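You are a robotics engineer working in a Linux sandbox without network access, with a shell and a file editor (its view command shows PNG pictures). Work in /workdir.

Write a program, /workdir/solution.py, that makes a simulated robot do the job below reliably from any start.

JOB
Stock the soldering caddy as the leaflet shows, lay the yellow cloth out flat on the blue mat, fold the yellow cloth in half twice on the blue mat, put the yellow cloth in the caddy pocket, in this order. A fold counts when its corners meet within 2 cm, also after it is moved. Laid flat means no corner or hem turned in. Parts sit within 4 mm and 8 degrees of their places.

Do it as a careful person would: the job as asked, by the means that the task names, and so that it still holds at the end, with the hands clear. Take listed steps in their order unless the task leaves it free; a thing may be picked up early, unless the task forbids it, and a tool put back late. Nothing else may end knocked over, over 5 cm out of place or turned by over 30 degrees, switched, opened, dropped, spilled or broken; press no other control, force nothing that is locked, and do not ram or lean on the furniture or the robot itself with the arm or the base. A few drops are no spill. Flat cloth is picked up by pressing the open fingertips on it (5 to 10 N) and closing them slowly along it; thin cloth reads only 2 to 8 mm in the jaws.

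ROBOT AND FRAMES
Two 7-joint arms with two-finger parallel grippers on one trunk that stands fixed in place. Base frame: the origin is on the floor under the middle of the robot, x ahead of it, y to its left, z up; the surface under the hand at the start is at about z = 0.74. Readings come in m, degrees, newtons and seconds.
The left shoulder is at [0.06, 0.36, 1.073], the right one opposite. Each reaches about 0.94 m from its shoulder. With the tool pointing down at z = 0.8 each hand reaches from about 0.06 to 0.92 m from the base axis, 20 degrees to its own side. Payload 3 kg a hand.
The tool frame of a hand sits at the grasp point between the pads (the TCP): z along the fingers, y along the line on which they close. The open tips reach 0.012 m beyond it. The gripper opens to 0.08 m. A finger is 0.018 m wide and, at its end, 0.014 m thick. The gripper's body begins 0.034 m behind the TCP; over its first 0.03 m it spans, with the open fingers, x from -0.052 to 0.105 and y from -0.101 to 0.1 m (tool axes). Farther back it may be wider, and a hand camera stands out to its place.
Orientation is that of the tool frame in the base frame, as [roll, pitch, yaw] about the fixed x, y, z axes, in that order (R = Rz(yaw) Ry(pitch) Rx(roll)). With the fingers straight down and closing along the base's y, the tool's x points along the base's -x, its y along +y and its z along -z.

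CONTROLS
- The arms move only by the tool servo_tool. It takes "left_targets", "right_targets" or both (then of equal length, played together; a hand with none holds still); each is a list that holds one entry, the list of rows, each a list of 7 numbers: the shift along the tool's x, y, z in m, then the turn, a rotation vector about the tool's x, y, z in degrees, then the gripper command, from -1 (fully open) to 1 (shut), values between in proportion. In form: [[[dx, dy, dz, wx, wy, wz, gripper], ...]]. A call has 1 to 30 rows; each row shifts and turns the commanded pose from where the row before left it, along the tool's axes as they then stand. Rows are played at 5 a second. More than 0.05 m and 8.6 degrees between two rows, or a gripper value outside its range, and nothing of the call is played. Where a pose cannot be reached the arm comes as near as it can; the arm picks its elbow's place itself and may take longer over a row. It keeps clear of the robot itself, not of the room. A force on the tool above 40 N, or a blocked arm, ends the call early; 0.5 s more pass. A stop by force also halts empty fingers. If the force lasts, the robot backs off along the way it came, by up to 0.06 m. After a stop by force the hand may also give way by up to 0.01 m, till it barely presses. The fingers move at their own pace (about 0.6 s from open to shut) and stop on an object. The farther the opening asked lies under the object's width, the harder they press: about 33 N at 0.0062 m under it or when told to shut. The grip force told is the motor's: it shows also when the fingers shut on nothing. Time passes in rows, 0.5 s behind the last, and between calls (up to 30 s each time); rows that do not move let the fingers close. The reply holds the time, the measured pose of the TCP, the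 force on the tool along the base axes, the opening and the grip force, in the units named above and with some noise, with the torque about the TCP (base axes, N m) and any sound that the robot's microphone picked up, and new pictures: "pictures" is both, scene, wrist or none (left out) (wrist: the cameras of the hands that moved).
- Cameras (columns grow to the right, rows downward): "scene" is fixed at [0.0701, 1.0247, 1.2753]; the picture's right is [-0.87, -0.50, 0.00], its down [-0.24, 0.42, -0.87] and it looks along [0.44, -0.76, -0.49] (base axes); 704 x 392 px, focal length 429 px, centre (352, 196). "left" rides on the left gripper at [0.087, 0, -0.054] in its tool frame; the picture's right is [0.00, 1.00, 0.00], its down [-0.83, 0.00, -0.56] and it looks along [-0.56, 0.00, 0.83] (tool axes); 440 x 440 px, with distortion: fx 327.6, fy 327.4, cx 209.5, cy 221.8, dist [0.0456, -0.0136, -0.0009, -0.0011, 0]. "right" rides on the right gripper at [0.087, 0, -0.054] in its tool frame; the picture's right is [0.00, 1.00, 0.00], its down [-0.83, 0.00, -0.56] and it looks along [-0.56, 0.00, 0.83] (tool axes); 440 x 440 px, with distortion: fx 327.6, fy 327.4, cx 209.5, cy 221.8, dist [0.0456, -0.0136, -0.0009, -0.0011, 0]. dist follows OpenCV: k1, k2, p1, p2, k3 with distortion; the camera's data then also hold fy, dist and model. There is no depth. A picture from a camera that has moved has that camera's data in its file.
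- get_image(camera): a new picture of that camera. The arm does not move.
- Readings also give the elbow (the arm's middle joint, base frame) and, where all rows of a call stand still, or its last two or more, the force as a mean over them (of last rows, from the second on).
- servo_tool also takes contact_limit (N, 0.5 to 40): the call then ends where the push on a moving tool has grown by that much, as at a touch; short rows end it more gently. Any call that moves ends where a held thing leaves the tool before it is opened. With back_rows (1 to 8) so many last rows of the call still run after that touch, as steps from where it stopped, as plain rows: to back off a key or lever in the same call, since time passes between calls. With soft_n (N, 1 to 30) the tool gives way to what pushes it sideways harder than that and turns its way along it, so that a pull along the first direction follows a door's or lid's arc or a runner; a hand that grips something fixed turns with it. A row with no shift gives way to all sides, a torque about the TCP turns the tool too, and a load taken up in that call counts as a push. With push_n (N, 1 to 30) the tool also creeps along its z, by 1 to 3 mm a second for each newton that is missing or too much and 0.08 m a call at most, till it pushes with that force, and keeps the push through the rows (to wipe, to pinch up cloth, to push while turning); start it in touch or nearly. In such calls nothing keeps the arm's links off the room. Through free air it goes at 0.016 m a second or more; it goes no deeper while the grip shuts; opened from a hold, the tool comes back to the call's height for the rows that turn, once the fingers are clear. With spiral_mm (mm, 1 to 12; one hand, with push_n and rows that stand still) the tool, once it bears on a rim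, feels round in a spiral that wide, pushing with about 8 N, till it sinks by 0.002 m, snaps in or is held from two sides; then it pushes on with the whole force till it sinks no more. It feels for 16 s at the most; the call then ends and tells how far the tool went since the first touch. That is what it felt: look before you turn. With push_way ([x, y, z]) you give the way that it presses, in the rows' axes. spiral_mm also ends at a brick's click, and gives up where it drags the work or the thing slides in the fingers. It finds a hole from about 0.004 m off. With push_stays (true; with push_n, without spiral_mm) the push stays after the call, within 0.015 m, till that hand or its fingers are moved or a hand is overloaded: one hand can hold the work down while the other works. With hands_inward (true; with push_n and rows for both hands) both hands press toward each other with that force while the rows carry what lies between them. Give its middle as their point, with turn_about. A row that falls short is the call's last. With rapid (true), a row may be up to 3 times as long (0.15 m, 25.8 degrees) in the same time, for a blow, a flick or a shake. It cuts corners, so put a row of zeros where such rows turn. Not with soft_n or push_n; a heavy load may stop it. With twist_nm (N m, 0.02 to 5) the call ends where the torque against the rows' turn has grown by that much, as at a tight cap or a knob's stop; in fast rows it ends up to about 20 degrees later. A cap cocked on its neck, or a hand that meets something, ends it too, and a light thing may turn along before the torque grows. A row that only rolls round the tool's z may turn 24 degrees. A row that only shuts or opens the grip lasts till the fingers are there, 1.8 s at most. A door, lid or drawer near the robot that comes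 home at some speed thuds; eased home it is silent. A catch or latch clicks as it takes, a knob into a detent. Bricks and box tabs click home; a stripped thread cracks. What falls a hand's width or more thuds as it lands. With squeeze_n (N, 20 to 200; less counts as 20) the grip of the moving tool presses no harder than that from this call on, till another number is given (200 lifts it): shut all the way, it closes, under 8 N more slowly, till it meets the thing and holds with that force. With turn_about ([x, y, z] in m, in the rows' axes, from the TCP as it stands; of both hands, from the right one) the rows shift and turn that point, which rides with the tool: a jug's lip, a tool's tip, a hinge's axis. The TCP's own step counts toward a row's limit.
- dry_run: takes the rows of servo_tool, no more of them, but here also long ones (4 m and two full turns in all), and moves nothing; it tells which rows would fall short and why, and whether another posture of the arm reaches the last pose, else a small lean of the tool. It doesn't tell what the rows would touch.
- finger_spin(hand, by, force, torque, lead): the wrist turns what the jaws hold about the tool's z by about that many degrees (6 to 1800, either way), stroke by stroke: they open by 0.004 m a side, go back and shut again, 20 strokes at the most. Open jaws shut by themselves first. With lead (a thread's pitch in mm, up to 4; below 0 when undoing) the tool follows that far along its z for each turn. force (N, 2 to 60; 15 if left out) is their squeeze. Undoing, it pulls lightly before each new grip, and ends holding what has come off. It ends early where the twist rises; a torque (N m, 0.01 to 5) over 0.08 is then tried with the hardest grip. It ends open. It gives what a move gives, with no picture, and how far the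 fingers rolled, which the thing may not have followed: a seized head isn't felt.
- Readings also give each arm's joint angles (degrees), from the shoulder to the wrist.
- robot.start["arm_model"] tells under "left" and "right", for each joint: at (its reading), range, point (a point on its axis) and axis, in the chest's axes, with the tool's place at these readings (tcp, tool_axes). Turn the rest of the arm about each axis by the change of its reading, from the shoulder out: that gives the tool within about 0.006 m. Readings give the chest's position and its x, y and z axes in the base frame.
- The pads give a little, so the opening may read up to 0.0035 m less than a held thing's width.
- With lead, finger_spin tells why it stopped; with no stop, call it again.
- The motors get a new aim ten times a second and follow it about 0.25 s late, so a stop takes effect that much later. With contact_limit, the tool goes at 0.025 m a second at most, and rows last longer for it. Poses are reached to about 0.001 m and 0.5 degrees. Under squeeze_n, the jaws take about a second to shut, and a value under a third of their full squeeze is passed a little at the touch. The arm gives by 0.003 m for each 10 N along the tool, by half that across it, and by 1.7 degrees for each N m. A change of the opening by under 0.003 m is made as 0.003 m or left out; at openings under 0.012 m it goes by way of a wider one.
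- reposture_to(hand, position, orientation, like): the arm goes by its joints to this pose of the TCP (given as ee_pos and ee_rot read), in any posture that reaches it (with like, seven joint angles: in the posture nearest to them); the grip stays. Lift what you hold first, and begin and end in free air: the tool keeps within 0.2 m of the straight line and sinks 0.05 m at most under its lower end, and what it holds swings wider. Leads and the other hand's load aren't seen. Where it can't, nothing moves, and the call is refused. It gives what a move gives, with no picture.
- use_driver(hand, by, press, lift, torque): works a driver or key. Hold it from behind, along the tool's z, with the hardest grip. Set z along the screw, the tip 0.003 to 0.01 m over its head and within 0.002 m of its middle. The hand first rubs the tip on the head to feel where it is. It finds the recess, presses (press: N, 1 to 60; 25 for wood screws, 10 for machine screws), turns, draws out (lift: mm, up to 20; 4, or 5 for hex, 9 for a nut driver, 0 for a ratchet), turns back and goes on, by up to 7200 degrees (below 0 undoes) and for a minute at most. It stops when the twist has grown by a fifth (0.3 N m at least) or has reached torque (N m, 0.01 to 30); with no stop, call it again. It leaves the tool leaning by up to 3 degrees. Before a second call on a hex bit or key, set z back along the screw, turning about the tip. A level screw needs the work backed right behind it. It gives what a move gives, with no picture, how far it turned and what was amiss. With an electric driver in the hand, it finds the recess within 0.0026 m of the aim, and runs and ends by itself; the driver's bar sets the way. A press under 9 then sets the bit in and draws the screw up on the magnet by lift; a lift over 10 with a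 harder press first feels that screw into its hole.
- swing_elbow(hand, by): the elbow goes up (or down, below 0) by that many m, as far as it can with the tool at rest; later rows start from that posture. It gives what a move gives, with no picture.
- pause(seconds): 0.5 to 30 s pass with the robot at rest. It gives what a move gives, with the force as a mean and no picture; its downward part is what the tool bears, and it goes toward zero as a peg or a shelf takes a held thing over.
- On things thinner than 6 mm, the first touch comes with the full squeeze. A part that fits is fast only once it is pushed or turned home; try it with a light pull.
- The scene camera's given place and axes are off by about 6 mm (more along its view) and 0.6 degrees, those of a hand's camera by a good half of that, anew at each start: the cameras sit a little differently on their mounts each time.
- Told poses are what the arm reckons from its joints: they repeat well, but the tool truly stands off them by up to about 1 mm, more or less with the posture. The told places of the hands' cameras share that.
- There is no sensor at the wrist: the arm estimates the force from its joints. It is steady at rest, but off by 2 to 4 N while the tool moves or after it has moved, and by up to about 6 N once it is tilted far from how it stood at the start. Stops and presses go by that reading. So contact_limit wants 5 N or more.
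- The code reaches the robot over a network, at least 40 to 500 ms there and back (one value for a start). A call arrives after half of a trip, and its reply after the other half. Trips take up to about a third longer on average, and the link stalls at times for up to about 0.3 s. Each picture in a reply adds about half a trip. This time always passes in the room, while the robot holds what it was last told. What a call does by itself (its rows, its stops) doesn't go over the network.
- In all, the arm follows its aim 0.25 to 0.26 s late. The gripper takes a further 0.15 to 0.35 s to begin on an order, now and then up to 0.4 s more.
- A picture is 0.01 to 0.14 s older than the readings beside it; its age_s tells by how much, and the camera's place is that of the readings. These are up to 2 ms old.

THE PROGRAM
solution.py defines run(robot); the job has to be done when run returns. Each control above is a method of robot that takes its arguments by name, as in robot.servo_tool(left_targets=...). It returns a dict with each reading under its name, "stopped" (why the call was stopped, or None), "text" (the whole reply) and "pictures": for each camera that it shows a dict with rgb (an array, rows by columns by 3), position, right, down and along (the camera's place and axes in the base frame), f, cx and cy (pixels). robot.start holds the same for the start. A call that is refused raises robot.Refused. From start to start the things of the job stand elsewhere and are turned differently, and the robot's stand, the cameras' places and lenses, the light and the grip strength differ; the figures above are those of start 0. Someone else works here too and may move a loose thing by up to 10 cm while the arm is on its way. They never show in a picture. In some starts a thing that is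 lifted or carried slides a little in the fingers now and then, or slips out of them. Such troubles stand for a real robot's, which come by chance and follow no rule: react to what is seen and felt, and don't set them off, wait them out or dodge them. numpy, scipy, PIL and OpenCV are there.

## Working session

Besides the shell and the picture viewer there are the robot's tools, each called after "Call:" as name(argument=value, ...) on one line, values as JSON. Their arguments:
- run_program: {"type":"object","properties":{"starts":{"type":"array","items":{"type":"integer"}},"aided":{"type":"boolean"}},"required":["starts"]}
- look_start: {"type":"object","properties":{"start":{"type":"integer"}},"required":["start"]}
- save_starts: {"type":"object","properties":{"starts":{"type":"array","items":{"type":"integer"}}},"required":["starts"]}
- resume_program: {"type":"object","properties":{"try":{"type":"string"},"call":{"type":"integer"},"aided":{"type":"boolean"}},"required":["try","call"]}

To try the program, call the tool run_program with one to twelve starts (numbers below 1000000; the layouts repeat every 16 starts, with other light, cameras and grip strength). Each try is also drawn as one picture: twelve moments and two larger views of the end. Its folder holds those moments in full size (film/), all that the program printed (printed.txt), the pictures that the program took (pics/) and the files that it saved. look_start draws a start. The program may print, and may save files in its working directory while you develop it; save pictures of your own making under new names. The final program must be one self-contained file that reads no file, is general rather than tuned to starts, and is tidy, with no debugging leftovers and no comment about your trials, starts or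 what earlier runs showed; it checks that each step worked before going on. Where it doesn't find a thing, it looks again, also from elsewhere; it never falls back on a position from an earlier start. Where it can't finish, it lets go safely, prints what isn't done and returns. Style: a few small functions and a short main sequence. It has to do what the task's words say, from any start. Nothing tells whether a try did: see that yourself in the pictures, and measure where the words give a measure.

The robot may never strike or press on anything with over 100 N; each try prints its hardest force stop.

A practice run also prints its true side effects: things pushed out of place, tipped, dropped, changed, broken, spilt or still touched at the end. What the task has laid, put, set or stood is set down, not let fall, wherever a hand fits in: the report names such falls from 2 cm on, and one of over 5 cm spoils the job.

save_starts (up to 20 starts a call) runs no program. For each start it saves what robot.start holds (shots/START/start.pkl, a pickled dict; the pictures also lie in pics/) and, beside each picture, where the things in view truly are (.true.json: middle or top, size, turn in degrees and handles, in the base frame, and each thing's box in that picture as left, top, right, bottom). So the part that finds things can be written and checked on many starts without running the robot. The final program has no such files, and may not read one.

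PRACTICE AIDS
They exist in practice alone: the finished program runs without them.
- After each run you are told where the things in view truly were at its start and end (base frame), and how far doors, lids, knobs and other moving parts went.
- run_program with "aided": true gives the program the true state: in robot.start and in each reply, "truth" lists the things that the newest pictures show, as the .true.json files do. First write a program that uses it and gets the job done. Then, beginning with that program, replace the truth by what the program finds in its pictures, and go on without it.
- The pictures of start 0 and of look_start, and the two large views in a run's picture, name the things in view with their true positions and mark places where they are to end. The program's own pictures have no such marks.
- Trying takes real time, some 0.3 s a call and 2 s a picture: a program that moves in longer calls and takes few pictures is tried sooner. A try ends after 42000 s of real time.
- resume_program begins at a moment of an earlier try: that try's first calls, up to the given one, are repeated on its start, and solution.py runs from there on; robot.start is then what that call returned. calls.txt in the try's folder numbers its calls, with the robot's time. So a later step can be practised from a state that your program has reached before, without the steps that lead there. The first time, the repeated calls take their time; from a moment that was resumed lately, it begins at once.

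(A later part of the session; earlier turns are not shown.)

```bash
cd /workdir && sed -n 1,360p src/f_cloth.py
```

```text
# ---------------------------------------------------------------- the cloth: taking it and laying it

BITE, GAP, INSET = 0.045, 0.008, 0.009
THICK, RIDGE = 0.002, 0.044
ONCE_OFF, TWICE_OFF, STOWED_OFF = 0.007, 0.009, 0.018
EMPTY, TWOFOLD, FOURFOLD, JAMMED = 0.0009, 0.0018, 0.0029, 0.0048
LIPS = np.array([0.008, 0.014, 0.014, 0.01])
ROUNDS, SLACK = 2, 0.0


class Pinch:
    """A grip on the cloth's edge: one finger on the mat outside it, the other on the cloth."""

    def __init__(self, hand, point, normal, to_partner, layers=1, lean=None, bite=BITE):
        self.hand, self.point, self.normal, self.layers = hand, point, normal, layers
        self.wide, self.floor, self.clear = bite + GAP, 0.0, 0.004
        self.calm, self.least = -0.2, EMPTY
        self.inward = across(normal) * np.sign(across(normal) @ to_partner)
        self.yaw = heading(self.inward)
        if lean is None:
            lean = np.interp(norm(to_partner), [0.13, 0.22], [14 if hand == "left" else 22, 0])
        self.upright = leaned(tool(self.yaw), self.inward, lean)
        self.R = leaned(self.upright, -normal, 0.4 + 1.6 * layers)
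        self.start, self.end = point - normal * (bite - GAP) / 2, point - normal * (bite - 0.006)

    def pose(self, xy, height, turned=0.0, trail=0.0):
        """The pose that has the shut fingertips at a height over the mat; trail swings them to the far side."""
        R = turn(UP, turned) @ turn(np.r_[self.inward * (1 if self.hand == "left" else -1), 0], trail) @ self.upright
        R = in_reach(self.hand, above(xy, height + 0.012), R)[1]
        return above(xy, height + tip_depth(R, 0.002)), R

    def pressing(self, height, shut=0.0):
        """The pose that has the fingertips at a height over the cloth, open or shut by a share."""
        xy = self.start + (self.end - self.start) * shut
        R = in_reach(self.hand, above(xy, self.floor + height + 0.016), self.R)[1]
        return above(xy, self.floor + THICK * self.layers + height + tip_depth(R, self.wide * (1 - shut))), R

    def margin(self, terrain):
        """The least room that the reach, the mat's edge and the things on the bench leave to this grip."""
        p = above(self.start, self.floor + 0.004 + tip_depth(self.R, self.wide))
        wrist = abs(nearest(self.yaw - easy_yaw(self.hand, p), 0))
        reach = min(reach_left(self.hand, above(xy, 0.014), self.R) for xy in (self.start, self.end))
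        on_mat = (self.point + self.normal * (GAP + 0.014) - terrain.bench.corner)[0] + 0.008
        return min(reach + 0.01, on_mat, (150 - wrist) / 1000, self.stretch() - self.calm, terrain.room_for_hand((p, self.R), self.wide))

    def stretch(self):
        """How far the arm is out beyond the folded postures in which a pressing hand chatters."""
        return norm(self.end - 0.21 * self.R[:2, 2] - SHOULDER[self.hand][:2]) - 0.47


class Ridge(Pinch):
    """A grip with both fingers on the cloth, which rises between them along the line to the other hand."""

    def __init__(self, hand, point, to_partner, layers, leans):
        super().__init__(hand, point, across(unit(to_partner)), to_partner, layers)
        self.start = self.end = point
        self.wide, self.calm, self.least = RIDGE, 0.02, TWOFOLD
        for lean in leans:
            self.R = self.upright = leaned(tool(self.yaw), to_partner, lean)
            if self.stretch() > 0.06:
                break


class HemRidge(Ridge):
    """The left hand's ridge at the hems of two layers: it lands flat on the upper one, and then tips onto the lower one."""

    def __init__(self, hem, to_partner):
        super().__init__("left", hem - to_partner * 0.001, to_partner, 2, [-1])
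        self.upright, self.calm, self.least = leaned(self.R, to_partner, 23), 0.18, FOURFOLD


class Lip(Pinch):
    """A grip on both faces of a hem that stands up; the fingers pass over one that lies flat."""

    def __init__(self, hand, corner, normal, inward):
        super().__init__(hand, corner + inward * 0.013, normal, inward)
        self.start = self.end = self.point - self.normal * 0.014
        self.wide, self.R = 0.04, self.upright


class Spine(Pinch):
    """A grip on both faces of the folded cloth's spine, which stands up: the inner finger just over the cloth, the outer one lower."""

    def __init__(self, hand, point, normal, to_partner, lean, clear=0.002):
        super().__init__(hand, point, normal, to_partner, 4, lean, 0.027)
        self.clear = clear
        self.R = leaned(self.upright, -normal, np.degrees((0.0065 + clear) / (self.wide + 0.014)))

    def pressing(self, height, shut=0.0):
        return super().pressing(height - (self.wide * (1 - shut) + 0.014) * abs(self.R[2, 1]), shut)


def edge_grips(left, right, outward, kind=Pinch, leans=(None, None), **options):
    """Both hands' grips on the edge between two corners."""
    along = unit(left - right)
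    left, right = left - along * INSET, right + along * INSET
    return [kind("left", left, outward, right - left, lean=leans[0], **options),
            kind("right", right, outward, left - right, lean=leans[1], **options)]


def sheet_grips(corners):
    """Both ends of the open cloth's middle line."""
    left, right = corners[:2].mean(0), corners[2:].mean(0)
    way = unit(right - left)
    return [Ridge("left", left + way * 0.018, way, 1, [0]), Ridge("right", right - way * 0.018, -way, 1, [0, 8, 15, 22])]


def strip_grips(hem, spine):
    """Both ends of the strip's middle line."""
    way = unit(spine - hem)
    return [HemRidge(hem, way), Ridge("right", spine - way * 0.012, -way, 2, [24])]


def stack_grips(corners, **options):
    """Both ends of the folded cloth's near edge."""
    return edge_grips(corners[0], corners[3], across(unit(corners[0] - corners[3])), Spine, (5, 24), **options)


def elbow_room(grips):
    return min(arms_apart(*((above(xy, 0.014), g.upright) for g, xy in zip(grips, places)))
               for places in ([g.start for g in grips], [g.end for g in grips]))


def come_over(rig, grips):
    """Brings the open hands just over their grips, the left one from its own side."""
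    if all(g.hand == "left" for g in grips):
        rig.travel("right", *RIGHT_REST)
    for g in grips[::-1]:
        p, R = g.pressing(0.12)
        aside = [0, 0.12, 0.03] if g.hand == "left" and len(grips) > 1 else 0
        if not rig.go({g.hand: [in_reach(g.hand, p + aside, g.R) + (g.wide,)]}):
            return False
    return rig.go({g.hand: [g.pressing(height) for height in (0.08, 0.035, 0.02, 0.012, 0.008)] for g in grips})


def stroke(rig, grip, shift, tip):
    """Presses the left hand down, while it slides inward or tips about its fingertips."""
    (p, R), steps = rig.pose("left"), np.clip(np.arange(8) / 5, 0, 1)
    axes = [leaned(R, grip.inward, tip * s) for s in steps]
    track = [(p + (R - S)[:, 2] * 0.012 + np.r_[grip.inward * shift * s, 0], S, grip.wide) for s, S in zip(steps, axes)]
    rig.play({"left": track}, push_n=7, squeeze_n=200)


def hem_shown(rig, grip):
    """How far the cloth reaches out behind the middles of the left fingertips, beside each of them."""
    view, (p, R), behind = rig.view("left"), rig.pose("left"), np.arange(0.04, -0.02, -0.0005)
    tips = [above(p + R @ [0, side * 0.016, 0.012], 0) for side in (1, -1)]
    on_cloth = [sample(yellow(view), view.pixels(tip - np.outer(behind, np.r_[grip.inward, 0]))) > 0.5 for tip in tips]
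    log("  hem shown", np.array([max(behind[seen], default=-0.02) for seen in on_cloth]) * 1000, rig.now["t"])  #DEV
    return np.array([max(behind[seen], default=-0.02) for seen in on_cloth])


def land_on_hem(rig, grip):
    """Sets the left fingertips down with their middles on the hem."""
    for attempt in range(3):
        stroke(rig, grip, 0, 0)
        off = hem_shown(rig, grip).mean() + 0.0005
        if abs(off) < 0.0025 or attempt == 2:
            return
        grip.start = grip.end = grip.start - grip.inward * off
        rig.go({"left": [raised(rig.pose("left"), 0.015), grip.pressing(0.015), grip.pressing(0.008)]})


def bare_lower_hem(rig, grip):
    """Slides the top layer back till enough of the hem below it shows, and tips the fingers onto that; tells whether it showed."""
    slid, more = 0.0, 0.011
    land_on_hem(rig, grip)
    while more > 0.002 and slid < 0.021:
        stroke(rig, grip, more, 0)
        slid, more = slid + more, min(0.0125 - hem_shown(rig, grip).min(), 0.007)
    stroke(rig, grip, *((-slid, 0) if more > 0.003 else (0, 23)))
    return more <= 0.003


def slide_back(rig, grip):
    """Holds the ridge lightly, and draws its outer layer back out to the hem of the inner one; goes farther in till it has both."""
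    (p, R), inward = raised(rig.pose("left"), 0.003), np.r_[grip.inward, 0]
    for deep in (0, 0.011, 0.017):
        steps = [(deep, 0.006)] * 4 + [(deep - s, 0.006) for s in np.linspace(0, 0.008, 5)] + [(deep - 0.008, 0.006)] + [(deep - 0.008, 0)] * 4
        if deep:
            rig.play({"left": [(rig.pose("left")[0], R, 0.026)] * 5 + [(p + inward * deep, R, 0.026)] * 3})
        rig.play({"left": [(p + inward * s, R, opening) for s, opening in steps]})
        say(rig, "slid back %.3f" % deep)  #DEV
        if not EMPTY < rig.width("left") < FOURFOLD and rig.width("left") < JAMMED:
            return


def gather(rig, grips):
    """Presses the open fingers on the cloth and shuts them slowly."""
    hands, least = [g.hand for g in grips], 0.01 + THICK * grips[-1].layers
    for attempt in range(3):
        wide = min(grips[0].wide, max(rig.width(hand) for hand in hands))
        openings = np.r_[[wide] * 6, np.arange(wide - 0.0045, least + 0.001, -0.0045), [least] * 2]
        shifts = (wide - np.r_[wide, wide, openings[:-2]]) / 2
        stop = rig.play({g.hand: [(rig.pose(g.hand)[0] + np.r_[unit(g.end - g.start), 0] * s, rig.pose(g.hand)[1], opening)
                                  for s, opening in zip(shifts, openings)] for g in grips}, push_n=7, squeeze_n=200)
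        if not stop or max(rig.width(hand) for hand in hands) < 0.02:
            break
    double_hem = isinstance(grips[0], HemRidge)
    rig.play({hand: [(*raised(rig.pose(hand), 0.001), 0)] * 4 for hand in hands[double_hem:]})
    if double_hem:
        slide_back(rig, grips[0])


def set_on(rig, grips):
    """Brings the hands to their grips; at a double hem the left one goes first, and bares the lower layer."""
    if isinstance(grips[0], HemRidge):
        return come_over(rig, grips[:1]) and bare_lower_hem(rig, grips[0]) and come_over(rig, grips[1:])
    return come_over(rig, grips)


def pinch_up(rig, grips):
    """Takes the cloth by these grips; lets go again unless all hands hold all its layers."""
    hands = [g.hand for g in grips]
    if set_on(rig, grips):
        gather(rig, grips)
        for g in grips:
            if rig.width(g.hand) < min(g.least, TWOFOLD) and rig.go({g.hand: [g.pressing(up) + (g.wide,) for up in (0.012, 0.02, 0.02, 0.012, 0.008)]}):
                log("  REGRIP", g.hand)  #DEV
                gather(rig, [g])
        say(rig, "pinched %s %d stretch %s" % (type(grips[0]).__name__, grips[-1].layers, np.round([g.stretch() for g in grips], 2)), hands)  #DEV
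        if all(rig.width(g.hand) > g.least for g in grips):
            return True
    log("  PINCH FAILED")  #DEV
    back_off(rig, hands)
    return False


def take_by_faces(rig, grips):
    """Shuts the fingers just over the cloth, on an edge that stands up; gives the grips that hold it."""
    if not come_over(rig, grips):
        return []
    shares = np.r_[0, np.linspace(0, 1, 8), 1, 1, 1]
    rig.play({g.hand: [g.pressing(g.clear, late) + (g.wide * (1 - s),) for s, late in zip(shares, np.r_[0, shares])] for g in grips})
    say(rig, "lip grip %d" % grips[0].layers, [g.hand for g in grips])  #DEV
    return [g for g in grips if rig.width(g.hand) > g.least]


def back_off(rig, hands):
    rig.play({hand: [(*raised(rig.pose(hand), up), 0.04) for up in (0.003, 0.004, 0.005, 0.02, 0.05, 0.09)] for hand in hands})


class Carry:
    """The hands that hold the cloth; they move as one, given by their middle and the heading along the held edge."""

    def __init__(self, rig, grips):
        self.rig, self.grips, self.hands = rig, grips, [g.hand for g in grips]
        places = [rig.pose(g.hand)[0][:2] if rig else g.end for g in grips]
        self.start, self.half = np.mean(places, 0), norm(places[0] - places[-1]) / 2
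        self.line = nearest(heading(places[0] - places[-1] if self.half else across(grips[0].normal)), 80)

    def poses(self, middle, height, line, trail=0):
        return [g.pose(middle + toward(line) * self.half * side, height, line - self.line, trail) for g, side in zip(self.grips, (1, -1))]

    def move(self, stages, speed, **options):
        stop = self.rig.move(dict(zip(self.hands, zip(*(self.poses(*stage) for stage in stages)))), speed, **options)
        if stop and "left the tool" not in stop:
            raise Snagged

    def lift(self, over, to, height, line):
        """Peels the cloth off the mat and takes it, hanging, to a place."""
        over = (self.start + over) / 2
        stages = [(self.start, 0.04, self.line), (over, height * 0.7, self.line)]
        stages += [(over + (to - over) * s, height + 0.02, self.line + (line - self.line) * s) for s in (0.2, 0.4, 0.6, 0.8, 1)]
        self.move(stages + [(to, height, line)] * 3, 0.18, pictures=PICS)

    def tighten(self, middle, height, line, most):
        """Parts the hands, each by so much at the most, till the cloth between them is taut."""
        track, before = [], self.half
        for self.half in np.arange(before, np.clip(0.139, before, before + most) + 0.003, 0.0017):
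            track.append([pose + (self.rig.opening[hand],) for hand, pose in zip(HANDS, self.poses(middle, height, line))])
        stop = self.rig.play(dict(zip(HANDS, zip(*track))), contact_limit=6)
        self.half = norm(self.rig.pose("left")[0] - self.rig.pose("right")[0]) / 2 - 0.003 * bool(stop)
        say(self.rig, "tightened %.3f to %.3f" % (2 * before, 2 * self.half))  #DEV

    def lay(self, hem, way, length, line):
        """Lays most of the hanging length along a way, the trailing hem ending at a place."""
        stages = (-0.05, length + 0.012), (-0.01, length - 0.008), (length - 0.02, 0.035)
        self.move([(hem + way * ahead, height, line) for ahead, height in stages], 0.12)

    def is_flipped(self, way, line):
        """Whether cloth that is laid along a way comes to lie the other side up."""
        return toward(heading(self.grips[0].normal) + line - self.line) @ way < 0

    def let_go(self, way, flipped, wide=BITE + GAP):
        """Opens the fingers so that the cloth between them unrolls along the way; a hem that is turned over is wiped open."""
        if flipped:
            steps = [(0, 0, 0.03), (0, 0, 0.03)] + [(s, 0, 0.03) for s in np.arange(0.014, wide + 0.022, 0.012)]
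        else:
            opening = np.linspace(0.02, wide, 5)
            steps = [(s / 2, 0, w) for s, w in zip(np.r_[0, 0, opening], np.r_[opening, wide, wide])]
        steps += [(steps[-1][0], up, steps[-1][2]) for up in (0.02, 0.05)]
        tracks = {hand: [] for hand in self.hands}
        for hand, (s, up, opening) in itertools.product(self.hands, steps):
            p, R = self.rig.pose(hand)
            q, S = in_reach(hand, p + np.r_[way * s, up], R)
            tracks[hand].append((q + UP * (tip_depth(S, opening) - tip_depth(R, 0.002)), S, opening))
        self.rig.play(tracks, pictures=PICS)


# ---------------------------------------------------------------- the cloth: where to lay it

def room_on_mat(terrain, corners):
    x, y = (corners - terrain.bench.corner).T
    hems = np.linspace(corners, np.roll(corners, 1, 0), 12).reshape(-1, 2)
    room = terrain.room(np.c_[hems, [MAT + 0.003] * len(hems)])
    return min(x.min() - 0.005, y.min() + 0.405, room.min() - 0.012 - np.mean(room < 0))


def carry_margins(terrain, grips, line, stages):
    """The room for both hands at these stages (middle, height, how far they may lean to reach) of laying the cloth."""
    carry = Carry(None, grips)
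    for middle, height, lean in stages:
        for g, side in zip(grips, (1, -1)):
            yield lean + reach_left(g.hand, above(middle + toward(line) * carry.half * side, height), turn(UP, line - carry.line) @ g.upright)
        poses = carry.poses(middle, height, line)
        yield 2 * (arms_apart(*poses) - 0.04)
        yield from (2 * terrain.room_for_hand(pose, 0.03) for pose in poses)


def grip_margins(terrain, grips):
    yield from (g.stretch() - g.calm for g in grips)
    yield 2 * (elbow_room(grips) - 0.04)
    yield from (g.margin(terrain) for g in grips)


def spread_margins(terrain, middle, u):
    grips = edge_grips(*corners_of(middle, u, SIDE, SIDE)[1:3], u)
    yield from carry_margins(terrain, grips, heading(u) + 90, [(middle - u * 0.11, 0.01, 0.06), (middle + u * 0.17, 0.27, 0.12)])


def flat_margins(terrain, middle, u):
    """The room for laying the open cloth, for taking its far edge and for taking its middle line."""
    corners = corners_of(middle, u, SIDE, SIDE)
    yield room_on_mat(terrain, corners)
    yield from grip_margins(terrain, sheet_grips(corners))
    yield from grip_margins(terrain, edge_grips(*corners[1:3], u))
    yield from spread_margins(terrain, middle, u)


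def aslant_margins(terrain, middle, u):
    """The room for laying cloth that is held by its left corner only, and for taking its left hem then."""
    corners = corners_of(middle + across(u) * 0.04, u, SIDE, SIDE - 0.08)
    grips = edge_grips(corners[1], corners[0], across(u))
    yield room_on_mat(terrain, corners) + 0.01
    yield from (elbow_room(grips) - 0.095, (grips[1].stretch() + 0.18) / 3)
    yield from grip_margins(terrain, grips)
    yield from spread_margins(terrain, middle, u)


def strip_margins(terrain, middle, u, flat):
    """The room for bringing the cloth from its flat place to a strip along u with its spine on the right, and for taking that up."""
    hem, spine = (middle + across(u) * side * SIDE / 4 for side in (1, -1))
    yield room_on_mat(terrain, corners_of(middle, u, SIDE, SIDE / 2))
    yield 0.075 - heading(u) / 1000
    yield from grip_margins(terrain, strip_grips(hem, spine))
    stages = [(hem + (spine - hem) * s, height, 0.05) for s, height in ((0, 0.11), (0.35, 0.07), (0.7, 0.03), (0.86, 0.008), (1, 0.008))]
    yield from carry_margins(terrain, sheet_grips(corners_of(*flat, SIDE, SIDE)), heading(u), stages)
```

```bash
cd /workdir && sed -n 360,696p src/f_cloth.py; cat src/g_main.py
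```

```text
def stack_margins(terrain, middle, u):
    """The room for laying the cloth folded twice, from far to near, and for taking it up again."""
    corners = corners_of(middle, u, SIDE / 2, SIDE / 2)
    yield room_on_mat(terrain, corners)
    yield from grip_margins(terrain, stack_grips(corners))
    grips = strip_grips(corners[:2].mean(0) - across(u) * 0.013, corners[2:].mean(0))
    yield from carry_margins(terrain, grips, heading(u) + 90, [(middle + u * 0.16, 0.14, 0.08), (middle - u * 0.06, 0.012, 0.03)])


def best_place(terrain, headings, margins, ahead=0.21):
    """The middle and the direction that leave the most room."""
    best, most = None, -1.0
    for step in (0.02, 0.005):
        centre, angles = (best[0], heading(best[1]) + np.array([-3, 0, 3])) if best else (terrain.bench.corner + [ahead, -0.18], headings)
        for x, y, angle in itertools.product(*[range(-2, 3) if best else sorted(range(-4, 5), key=abs)] * 2, angles):
            place, least = (centre + step * np.array([x, y]), toward(angle)), 1.0
            for margin in margins(terrain, *place):
                least = min(least, margin)
                if least <= most:
                    break
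            else:
                best, most = place, least
    log("  place", best[0] - terrain.bench.corner, heading(best[1]), np.round(list(margins(terrain, *best)), 3))  #DEV
    return best


# ---------------------------------------------------------------- the cloth: laying it flat

def tip_grips(shape, top_only):
    """One-hand grips at the outline's tips, by the edge or on the top layer, each with its tip."""
    for i, hand, side in itertools.product(shape.tips or [0], HANDS, (1, -1)):
        out = shape.line(i - 15, i + 15)[1]
        if top_only:
            yield i, Ridge(hand, shape[i] - out * 0.045, out * side, 2, [0])
        else:
            yield i, Pinch(hand, shape[i] - out * 0.004, out, across(out) * side)


def draw_out(rig, bench, shape, grip):
    """Lifts the cloth with one hand and draws it out on the mat, so that a corner of it trails; tells where the hand was."""
    hand, row = grip.hand, min(0.29, 0.58 - bench.corner[0])
    end, way = (bench.corner + [row, -0.37], toward(-87)) if hand == "right" else (bench.corner + [row - 0.14, -0.07], toward(125))
    if not pinch_up(rig, [grip]):
        return grip.point
    R = tool(nearest(grip.yaw + heading(way) - heading(grip.normal), easy_yaw(hand, above(end, 0)), 180))
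    back = max(s for s in np.arange(0.1, 0.34, 0.02) if s < 0.11 or reach_left(hand, above(end - way * s, 0.36)) > -0.1)
    rig.go({hand: [(above(grip.end, 0.08), None), in_reach(hand, above(shape.middle, 0.3), grip.R), in_reach(hand, above(end - way * back, 0.38), R)]})
    rig.move({hand: [in_reach(hand, above(end - way * back * s, z), R) for s, z in ((0.85, 0.31), (0.55, 0.19), (0.1, 0.045), (0, 0.03))]})
    Carry(rig, [grip]).let_go(way, R[:2, 1] @ way * (grip.upright[:2, 1] @ grip.normal) < 0, 0.03)
    return end + way * BITE / 2


def sweep(rig, terrain, shape, tried):
    """Draws the cloth out by its best tip."""
    grips = []
    for i, grip in tip_grips(shape, shape.is_folded()):
        worth = shape.corner(i)[1] + 8 * norm(shape[i] - shape.middle) - sum(norm(shape[i] - p) < 0.06 for p in tried)
        worth += 0.2 * (grip.hand == "right") - abs(nearest(grip.yaw - easy_yaw(grip.hand, above(shape[i], 0)), 0)) / 1000
        grips.append((worth + 30 * min(grip.margin(terrain), 0) - 2 * (grip.margin(terrain) < 0) + 6 * min(grip.stretch(), 0), grip))
    grip = max(grips, key=lambda pair: pair[0])[1]
    log("  sweep", grip.hand, grip.point, shape.is_folded())  #DEV
    return tried[-2:] + [draw_out(rig, terrain.bench, shape, grip)]


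def fetch_back(rig, terrain, shape):
    """Draws cloth that lies on the caddy or its board back onto the mat."""
    spots = [shape.middle + (point - shape.middle) * s for point in shape.ring[::20] for s in (0.2, 0.5, 0.7)]
    grips = [Ridge("right", spot, toward(yaw), 4, [0]) for spot in spots for yaw in (0, 45, 90)]
    for grip in grips:
        grip.floor = terrain.heights[terrain.cell(grip.point)] - MAT
    log("  fetch back")  #DEV
    return [draw_out(rig, terrain.bench, shape, max(grips, key=lambda grip: grip.margin(terrain)))]


def beside(shape, tip, side):
    """The place on the outline next to a tip at which to grip it, and the outward normal there."""
    point, normal = shape.line(tip + 2 * side, tip + 14 * side)
    return point + across(normal) * side * (INSET - 0.016), normal


def spread_choices(shape):
    """Pairs of places on the outline to lift the cloth by, each with its worth; the first is at a corner."""
    looks = {i: shape.corner(i)[1] for i in shape.tips}
    for i, s, k in itertools.product(shape.tips, (-1, 1), range(60, 200)):
        j = i + k * s
        length, other = norm(shape[j] - shape[i]), looks.get(j % len(shape.ring))
        if other is not None and -0.06 < length - SIDE < 0.02:
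            worth = looks[i] + other + (0.2 + looks[i] * other) * np.exp(-((length - SIDE + 0.005) / 0.02) ** 2)
            yield worth - 8 * shape.waviness(i, j), beside(shape, i, s), beside(shape, j, -s)
        elif k % 4 == 0 and 0.14 < length < 0.28 and shape.waviness(j - 14, j + 14) < 0.008:
            worth = 1.5 * looks[i] - 2 * abs(length - 0.22) - 10 * shape.waviness(j - 14, j + 14)
            yield worth - 5 * shape.waviness(i, j), beside(shape, i, s), shape.line(j - 9, j + 9)


def plan_spread(terrain, shape, tried):
    """The best two grips that the hands can take, and the hand that has the corner; far edges come to lie flatter."""
    plans = []
    for (worth, *places), hands in itertools.product(spread_choices(shape), (HANDS, HANDS[::-1])):
        apart = places[0][0] - places[1][0]
        grips = sorted((Pinch(h, *place, apart * s) for h, place, s in zip(hands, places, (-1, 1))), key=lambda g: g.hand)
        line = nearest(heading(grips[0].end - grips[1].end), 80)
        if -5 < line < 182:
            worth -= abs(line - 90) / 400 + sum(0.25 * (norm(g.point - p) < 0.05) for g in grips for p in tried)
            worth += 0.15 * (hands[0] == "left") + 2 * shape.area / SIDE ** 2 * all(g.normal @ toward(line - 90) > 0 for g in grips)
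            plans.append((worth + 4 * sum(min(g.stretch(), 0) for g in grips), grips, hands[0]))
    for worth, grips, lead in sorted(plans, key=lambda plan: -plan[0]):
        if worth > -0.3 and min(g.margin(terrain) for g in grips) > 0 and elbow_room(grips) > 0.075:
            log("  plan", worth, lead, np.array([g.point for g in grips]), elbow_room(grips))  #DEV
            return grips, lead


def spread(rig, shape, places, tried, grips, lead):
    """Lifts the cloth with both hands till it hangs free, and lays it down from far to near."""
    if not pinch_up(rig, grips):
        return tried + [g.point for g in grips] * 2
    carry, (middle, u), length = Carry(rig, grips), places[0], SIDE - BITE
    carry.lift(shape.middle, middle + u * 0.1, length + 0.04, heading(u) + 90)
    carry.tighten(middle + u * 0.1, length + 0.04, heading(u) + 90, 0.07)
    rest = max(SIDE / 2 - INSET - carry.half - 0.015, 0)
    middle, u = places[bool(rest > 0 and lead == "left")]
    end, line = middle - u * (length - SIDE / 2) + across(u) * (rest if lead == "left" else -rest), heading(u) + 90
    length += min(rest, 0.025)
    carry.move([(end + u * (length - 0.03), length + 0.035, line)] * 3, 0.18)
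    carry.lay(end + u * length, -u, length, line)
    carry.move([(end, 0.005, line)], 0.1)
    log("  laid flipped", carry.is_flipped(-u, line), "rest", rest, lead)  #DEV
    carry.let_go(-u, carry.is_flipped(-u, line))
    return [rig.pose(hand)[0][:2] for hand in HANDS]


def wipe(rig, terrain, hand, corner, out, length):
    """Strokes a corner outward with shut fingertips, just clear of the mat."""
    stages = [(length, 0.13), (length, 0.03), (length, 0.012), (length, 0.0035), (0.012, 0.0035), (0.007, 0.0035), (0.007, 0.012)]
    strokes = []
    for yaw in heading(out) + np.arange(0, 360, 45):
        axes = [in_reach(hand, above(corner - out * back, 0.014), tool(yaw))[1] for back, _ in stages]
        poses = [(above(corner - out * back, height + tip_depth(R, 0)), R, 0) for (back, height), R in zip(stages, axes)]
        room = min(min(terrain.room_for_hand(pose[:2], 0), reach_left(hand, *pose[:2]) + 0.01, 0.015) for pose in poses[3:6])
        strokes.append((room - abs(nearest(yaw - easy_yaw(hand, poses[0][0]), 0)) / 20000, poses))
    room, poses = max(strokes, key=lambda stroke: stroke[0])
    log("  wipe", hand, corner, length, room)  #DEV
    if room > 0 and rig.go({hand: poses[:2]}):
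        rig.move({hand: poses[2:]}, 0.06)
    rig.lift([hand], 0.14)


def smooth(rig, terrain, shape, u):
    """Wipes out the near corners where they are turned in; gives the shape as seen from right above it then."""
    shape = look_at_cloth(rig, terrain.bench, shape.middle)
    corners = shape.corners(u)
    missing = shape.missing(corners)
    shape.flaw()  #DEV
    turned_in = [i for i in (3, 0) if 0.009 < missing[i] < 0.04]
    for i in turned_in:
        park(rig, terrain.bench, HANDS[i == 0])
        wipe(rig, terrain, HANDS[i == 3], corners[i], unit(corners[i] - shape.middle), 2 * missing[i] + 0.04)
    return look_at_cloth(rig, terrain.bench, shape.middle) if turned_in else shape


# Stages of bending a hem over and back: how far the hands have gone, how high they are, and how far their tips trail.
BENDING_OVER = [(0.005, 0.025, 0), (0.05, 0.055, 8), (0.1, 0.055, 18), (0.135, 0.03, 20), (0.165, 0.015, 18), (0.19, 0.009, 8),
                (0.2, 0.009, -5), (0.2, 0.009, -5), (0.185, 0.025, 0), (0.12, 0.065, 0), (0.05, 0.055, 0), (0.005, 0.025, 0)]


def uncurl(rig, terrain, left, right, u, lipped):
    """Takes the hem between two corners by its faces where it stands up; bends it over along u and lays it back."""
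    along = unit(left - right)
    grips = itertools.compress([Lip("left", left, -u, -along), Lip("right", right, -u, along)], lipped)
    grips = [g for g in grips if terrain.room_for_hand(g.pressing(g.clear), g.wide) > -0.003]
    if all(g.hand == "right" for g in grips):
        park(rig, terrain.bench, "left")
    held = take_by_faces(rig, grips) if grips else []
    for g in set(grips) - set(held):
        back_off(rig, [g.hand])
        park(rig, terrain.bench, g.hand)
    if held:
        carry, way = Carry(rig, held), u if len(held) > 1 else 0.7 * u + 0.4 * held[0].inward
        side = np.sign(across(along) @ u)
        carry.move([(carry.start + way * s, height, carry.line, trail * side) for s, height, trail in BENDING_OVER]
                   + [(carry.start - u * 0.004, 0.017, carry.line)], 0.12)
        carry.let_go(np.zeros(2), False, 0.04)


def flatten_corners(rig, terrain, shape, u):
    """Uncurls the corners that stand up, the far ones only of cloth that is flat else; gives the shape and the corners' heights then."""
    for look in range(ROUNDS + 1):
        corners, flat = shape.corners(u), shape.flaw() < 0.022
        heights = corner_heights(rig, terrain.bench, shape, corners)
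        lipped = (heights > LIPS + 0.002 * look) & (shape.missing(corners) < 0.016) & [True, flat, flat, True]
        if look == ROUNDS or not lipped.any():
            break
        for left, right, side in ((1, 2, -1), (0, 3, 1)):
            if lipped[[left, right]].any():
                uncurl(rig, terrain, corners[left], corners[right], -across(unit(corners[left] - corners[right])) * side, lipped[[left, right]])
        shape = look_at_cloth(rig, terrain.bench, shape.middle)
        if shape.flaw() > 0.022:
            break
    return shape, heights


def is_ready(terrain, shape, heights, u, slack):
    """Whether the cloth lies flat enough, and where the hands can fold it."""
    corners = shape.corners(u)
    short = shape.shortfalls(corners) - [0.012, 0.023, 0.012, 0.023]
    log("  gate", shape.flaw(), shape.shortfalls(corners), heights, slack, min(grip_margins(terrain, sheet_grips(corners))))  #DEV
    return max(shape.flaw() - 0.012, *short, *(heights - LIPS - 0.002)) < slack and min(grip_margins(terrain, sheet_grips(corners))) > -0.005


def lay_flat(rig, terrain, places):
    """Works the cloth open step by step; gives its corners once it lies flat where it can be folded."""
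    tried, areas, slack, u = [], [], SLACK, places[0][1]
    for attempt in range(30):
        shape = look_at_cloth(rig, terrain.bench)
        if shape.flaw() < 0.036:
            shape, heights = flatten_corners(rig, terrain, smooth(rig, terrain, shape, u), u)
            if is_ready(terrain, shape, heights, u, slack):
                return shape.corners(u)
            slack = min(slack + 0.001, SLACK + 0.004)
        areas.append(shape.area / SIDE ** 2)
        stuck = len(areas) > 9 or len(areas) > 2 and max(areas[-2:]) < min(areas[-3] + 0.03, 0.8)
        plan = areas[-1] > 0.3 and not stuck and not shape.is_folded() and plan_spread(terrain, shape, tried)
        if plan:
            tried = spread(rig, shape, places, tried, *plan)
        elif shape.middle[1] > terrain.bench.corner[1] + 0.02:
            tried, areas = fetch_back(rig, terrain, look_at_cloth(rig, terrain.bench, terrain.bench.pocket, 0.02)), []
        else:
            tried, areas = sweep(rig, terrain, shape, tried), []
    raise Unfinished("the cloth could not be laid flat")


# ---------------------------------------------------------------- the cloth: folding it

# Stages of laying the cloth down: how far the hands are ahead of the hems' place, how high, and how far their tips trail.
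FIRST_FOLD = (-0.053, 0.1375, 0), (-0.01, 0.1175, 0), (0.1005, 0.03, 0), (0.1275, 0.008, 0)
SECOND_FOLD = (-0.075, 0.1375, 0), (-0.035, 0.1175, 10), (0.07, 0.055, 26), (0.126, 0.036, 28), (0.124, 0.022, 15), (0.12, 0.012, 0)
STOWING = (-0.068, 0.157, 0), (-0.02, 0.145, 10), (0.04, 0.1, 24), (0.09, 0.07, 28), (0.128, 0.052, 28), (0.126, 0.038, 15), (0.123, 0.026, 0)


def drape(rig, grips, hem, way, stages):
    """Lifts the cloth by a ridge till its halves hang together, and drags them along a way as it lays them down."""
    carry, line = Carry(rig, grips), nearest(heading(way) + 90, 80, 180)
    start, height = hem + way * (stages[0][0] - 0.003), stages[0][1] + 0.008
    carry.lift(carry.start, start, height, line)
    carry.tighten(start, height, line, 0.06 * carry.half)
    gaps("hanging")  #DEV
    stages = [(hem + way * ahead, height, line, trail) for ahead, height, trail in stages]
    carry.move(stages[:3], 0.12)
    gaps("comb")  #DEV
    carry.move(stages[3:], 0.08, pictures=PICS)
    gaps("draped")  #DEV
    carry.let_go(way, False, 0.045)


def fold_once(rig, corners, place):
    """Folds the flat cloth into a strip; tells whether the hands got hold of it."""
    grips, (middle, u) = sheet_grips(corners), place
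    aimed(grips)  #DEV
    if not pinch_up(rig, grips):
        return False
    drape(rig, grips, middle + across(u) * SIDE / 4, -across(u), FIRST_FOLD)
    return True


def fold_again(rig, bench, strip, place):
    """Folds the strip into a square if its layers match; tells whether the hands got hold of both."""
    for attempt in range(2):
        shape = look_at_cloth(rig, bench, strip[0], 0.003)
        gaps("ONCE")  #DEV
        if shape.mismatch(strip[1], SIDE, SIDE / 2) > ONCE_OFF:
            return False
        corners, (middle, u) = shape.corners(strip[1]), place
        way = -across(unit(corners[1] - corners[0]))
        inside = corners[:2].mean(0) + way * SIDE / 4
        grips = strip_grips(shape.edge(inside, -way), shape.edge(inside, way))
        if pinch_up(rig, grips):
            drape(rig, grips, middle + u * SIDE / 4, -u, SECOND_FOLD)
            return True
    return False


def take_stack(rig, corners, **options):
    """Takes the folded cloth by the faces of its spine; gives the grips if both hands hold it."""
    grips = stack_grips(corners, **options)
    if len(take_by_faces(rig, grips)) == 2:
        return grips
    back_off(rig, HANDS)


def lay_in_pocket(rig, bench, grips, middle):
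    """Lifts the folded cloth and draws it into the pocket over the far rim, which combs its layers back."""
    carry, hem = Carry(rig, grips), bench.pocket + [0.07, -0.004]
    carry.lift(middle, hem - [STOWING[0][0], 0], 0.19, 90)
    gaps("carried")  #DEV
    carry.move([(hem - [ahead, 0], height, 90, trail) for ahead, height, trail in STOWING], 0.1, pictures=PICS)
    gaps("down")  #DEV
    carry.let_go(toward(180), False, 0.028)


def into_pocket(rig, bench, place):
    """Puts the cloth into the pocket if it is folded neatly; tells whether it lies there as neatly."""
    for attempt in range(3):
        shape = look_at_cloth(rig, bench, place[0], 0.005)
        gaps("TWICE")  #DEV
        if shape.mismatch(place[1], SIDE / 2, SIDE / 2) > TWICE_OFF:
            return False
        peek(rig, bench, shape, place[1])  #DEV
        grips = take_stack(rig, shape.corners(place[1]), clear=0.002 - 0.002 * attempt)
        if grips:
            gaps("stack")  #DEV
            lay_in_pocket(rig, bench, grips, shape.middle)
            shape = look_at_cloth(rig, bench, bench.pocket, HOLE_FLOOR - MAT + 0.005)
            gaps("POCKET")  #DEV
            log("  inside", abs(shape.ring - bench.pocket).max())  #DEV
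            peek(rig, bench, shape, toward(0))  #DEV
            return shape.mismatch(toward(0), SIDE / 2, SIDE / 2) < STOWED_OFF and abs(shape.ring - bench.pocket).max() < 0.108
    return False


def stow_cloth(rig, bench):
    """Lays the cloth flat, folds it twice and puts it into the pocket; begins anew where the layers don't match."""
    look_at_cloth(rig, bench)
    terrain = Terrain(bench, bench.solids(), 10)
    rig.keep_off = terrain.keep_off
    flat = best_place(terrain, range(0, 31, 5), flat_margins)
    aslant = best_place(terrain, range(10, 31, 10), aslant_margins)
    strip = best_place(terrain, range(35, 66, 5), functools.partial(strip_margins, flat=flat))
    stack = best_place(terrain, range(0, 41, 10), stack_margins, 0.27)
    for attempt in range(8):
        try:
            corners = lay_flat(rig, terrain, (flat, aslant))
            if fold_once(rig, corners, strip) and fold_again(rig, bench, strip, stack) and into_pocket(rig, bench, stack):
                return
        except Snagged:
            log("  SNAGGED", rig.now["t"])  #DEV
            clear_hands(rig)
    raise Unfinished("the cloth could not be folded neatly")
# ---------------------------------------------------------------- the job

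def clear_hands(rig):
    """Sets down whatever the hands still hold, and takes them up."""
    holding = [hand for hand in HANDS if rig.opening[hand] < 0.015 and rig.width(hand) > EMPTY]
    if holding:
        rig.move({hand: [(above(rig.pose(hand)[0], 0.025), None)] for hand in holding}, 0.05, contact_limit=7)
        rig.play({hand: [(*rig.pose(hand), rig.width(hand) + 0.02)] * 3 for hand in holding})
    rig.lift(HANDS, CRUISE)


def run(robot):
    rig, undone = Rig(robot), ["stocking the caddy", "laying out, folding and stowing the cloth"]
    try:
        bench = meet_bench(rig)
        stock(rig, bench)
        undone.pop(0)
        stow_cloth(rig, bench)
    except (Unfinished, robot.Refused) as why:
        print("Not done: %s (%s)." % ("; ".join(undone), why))
        clear_hands(rig)
```

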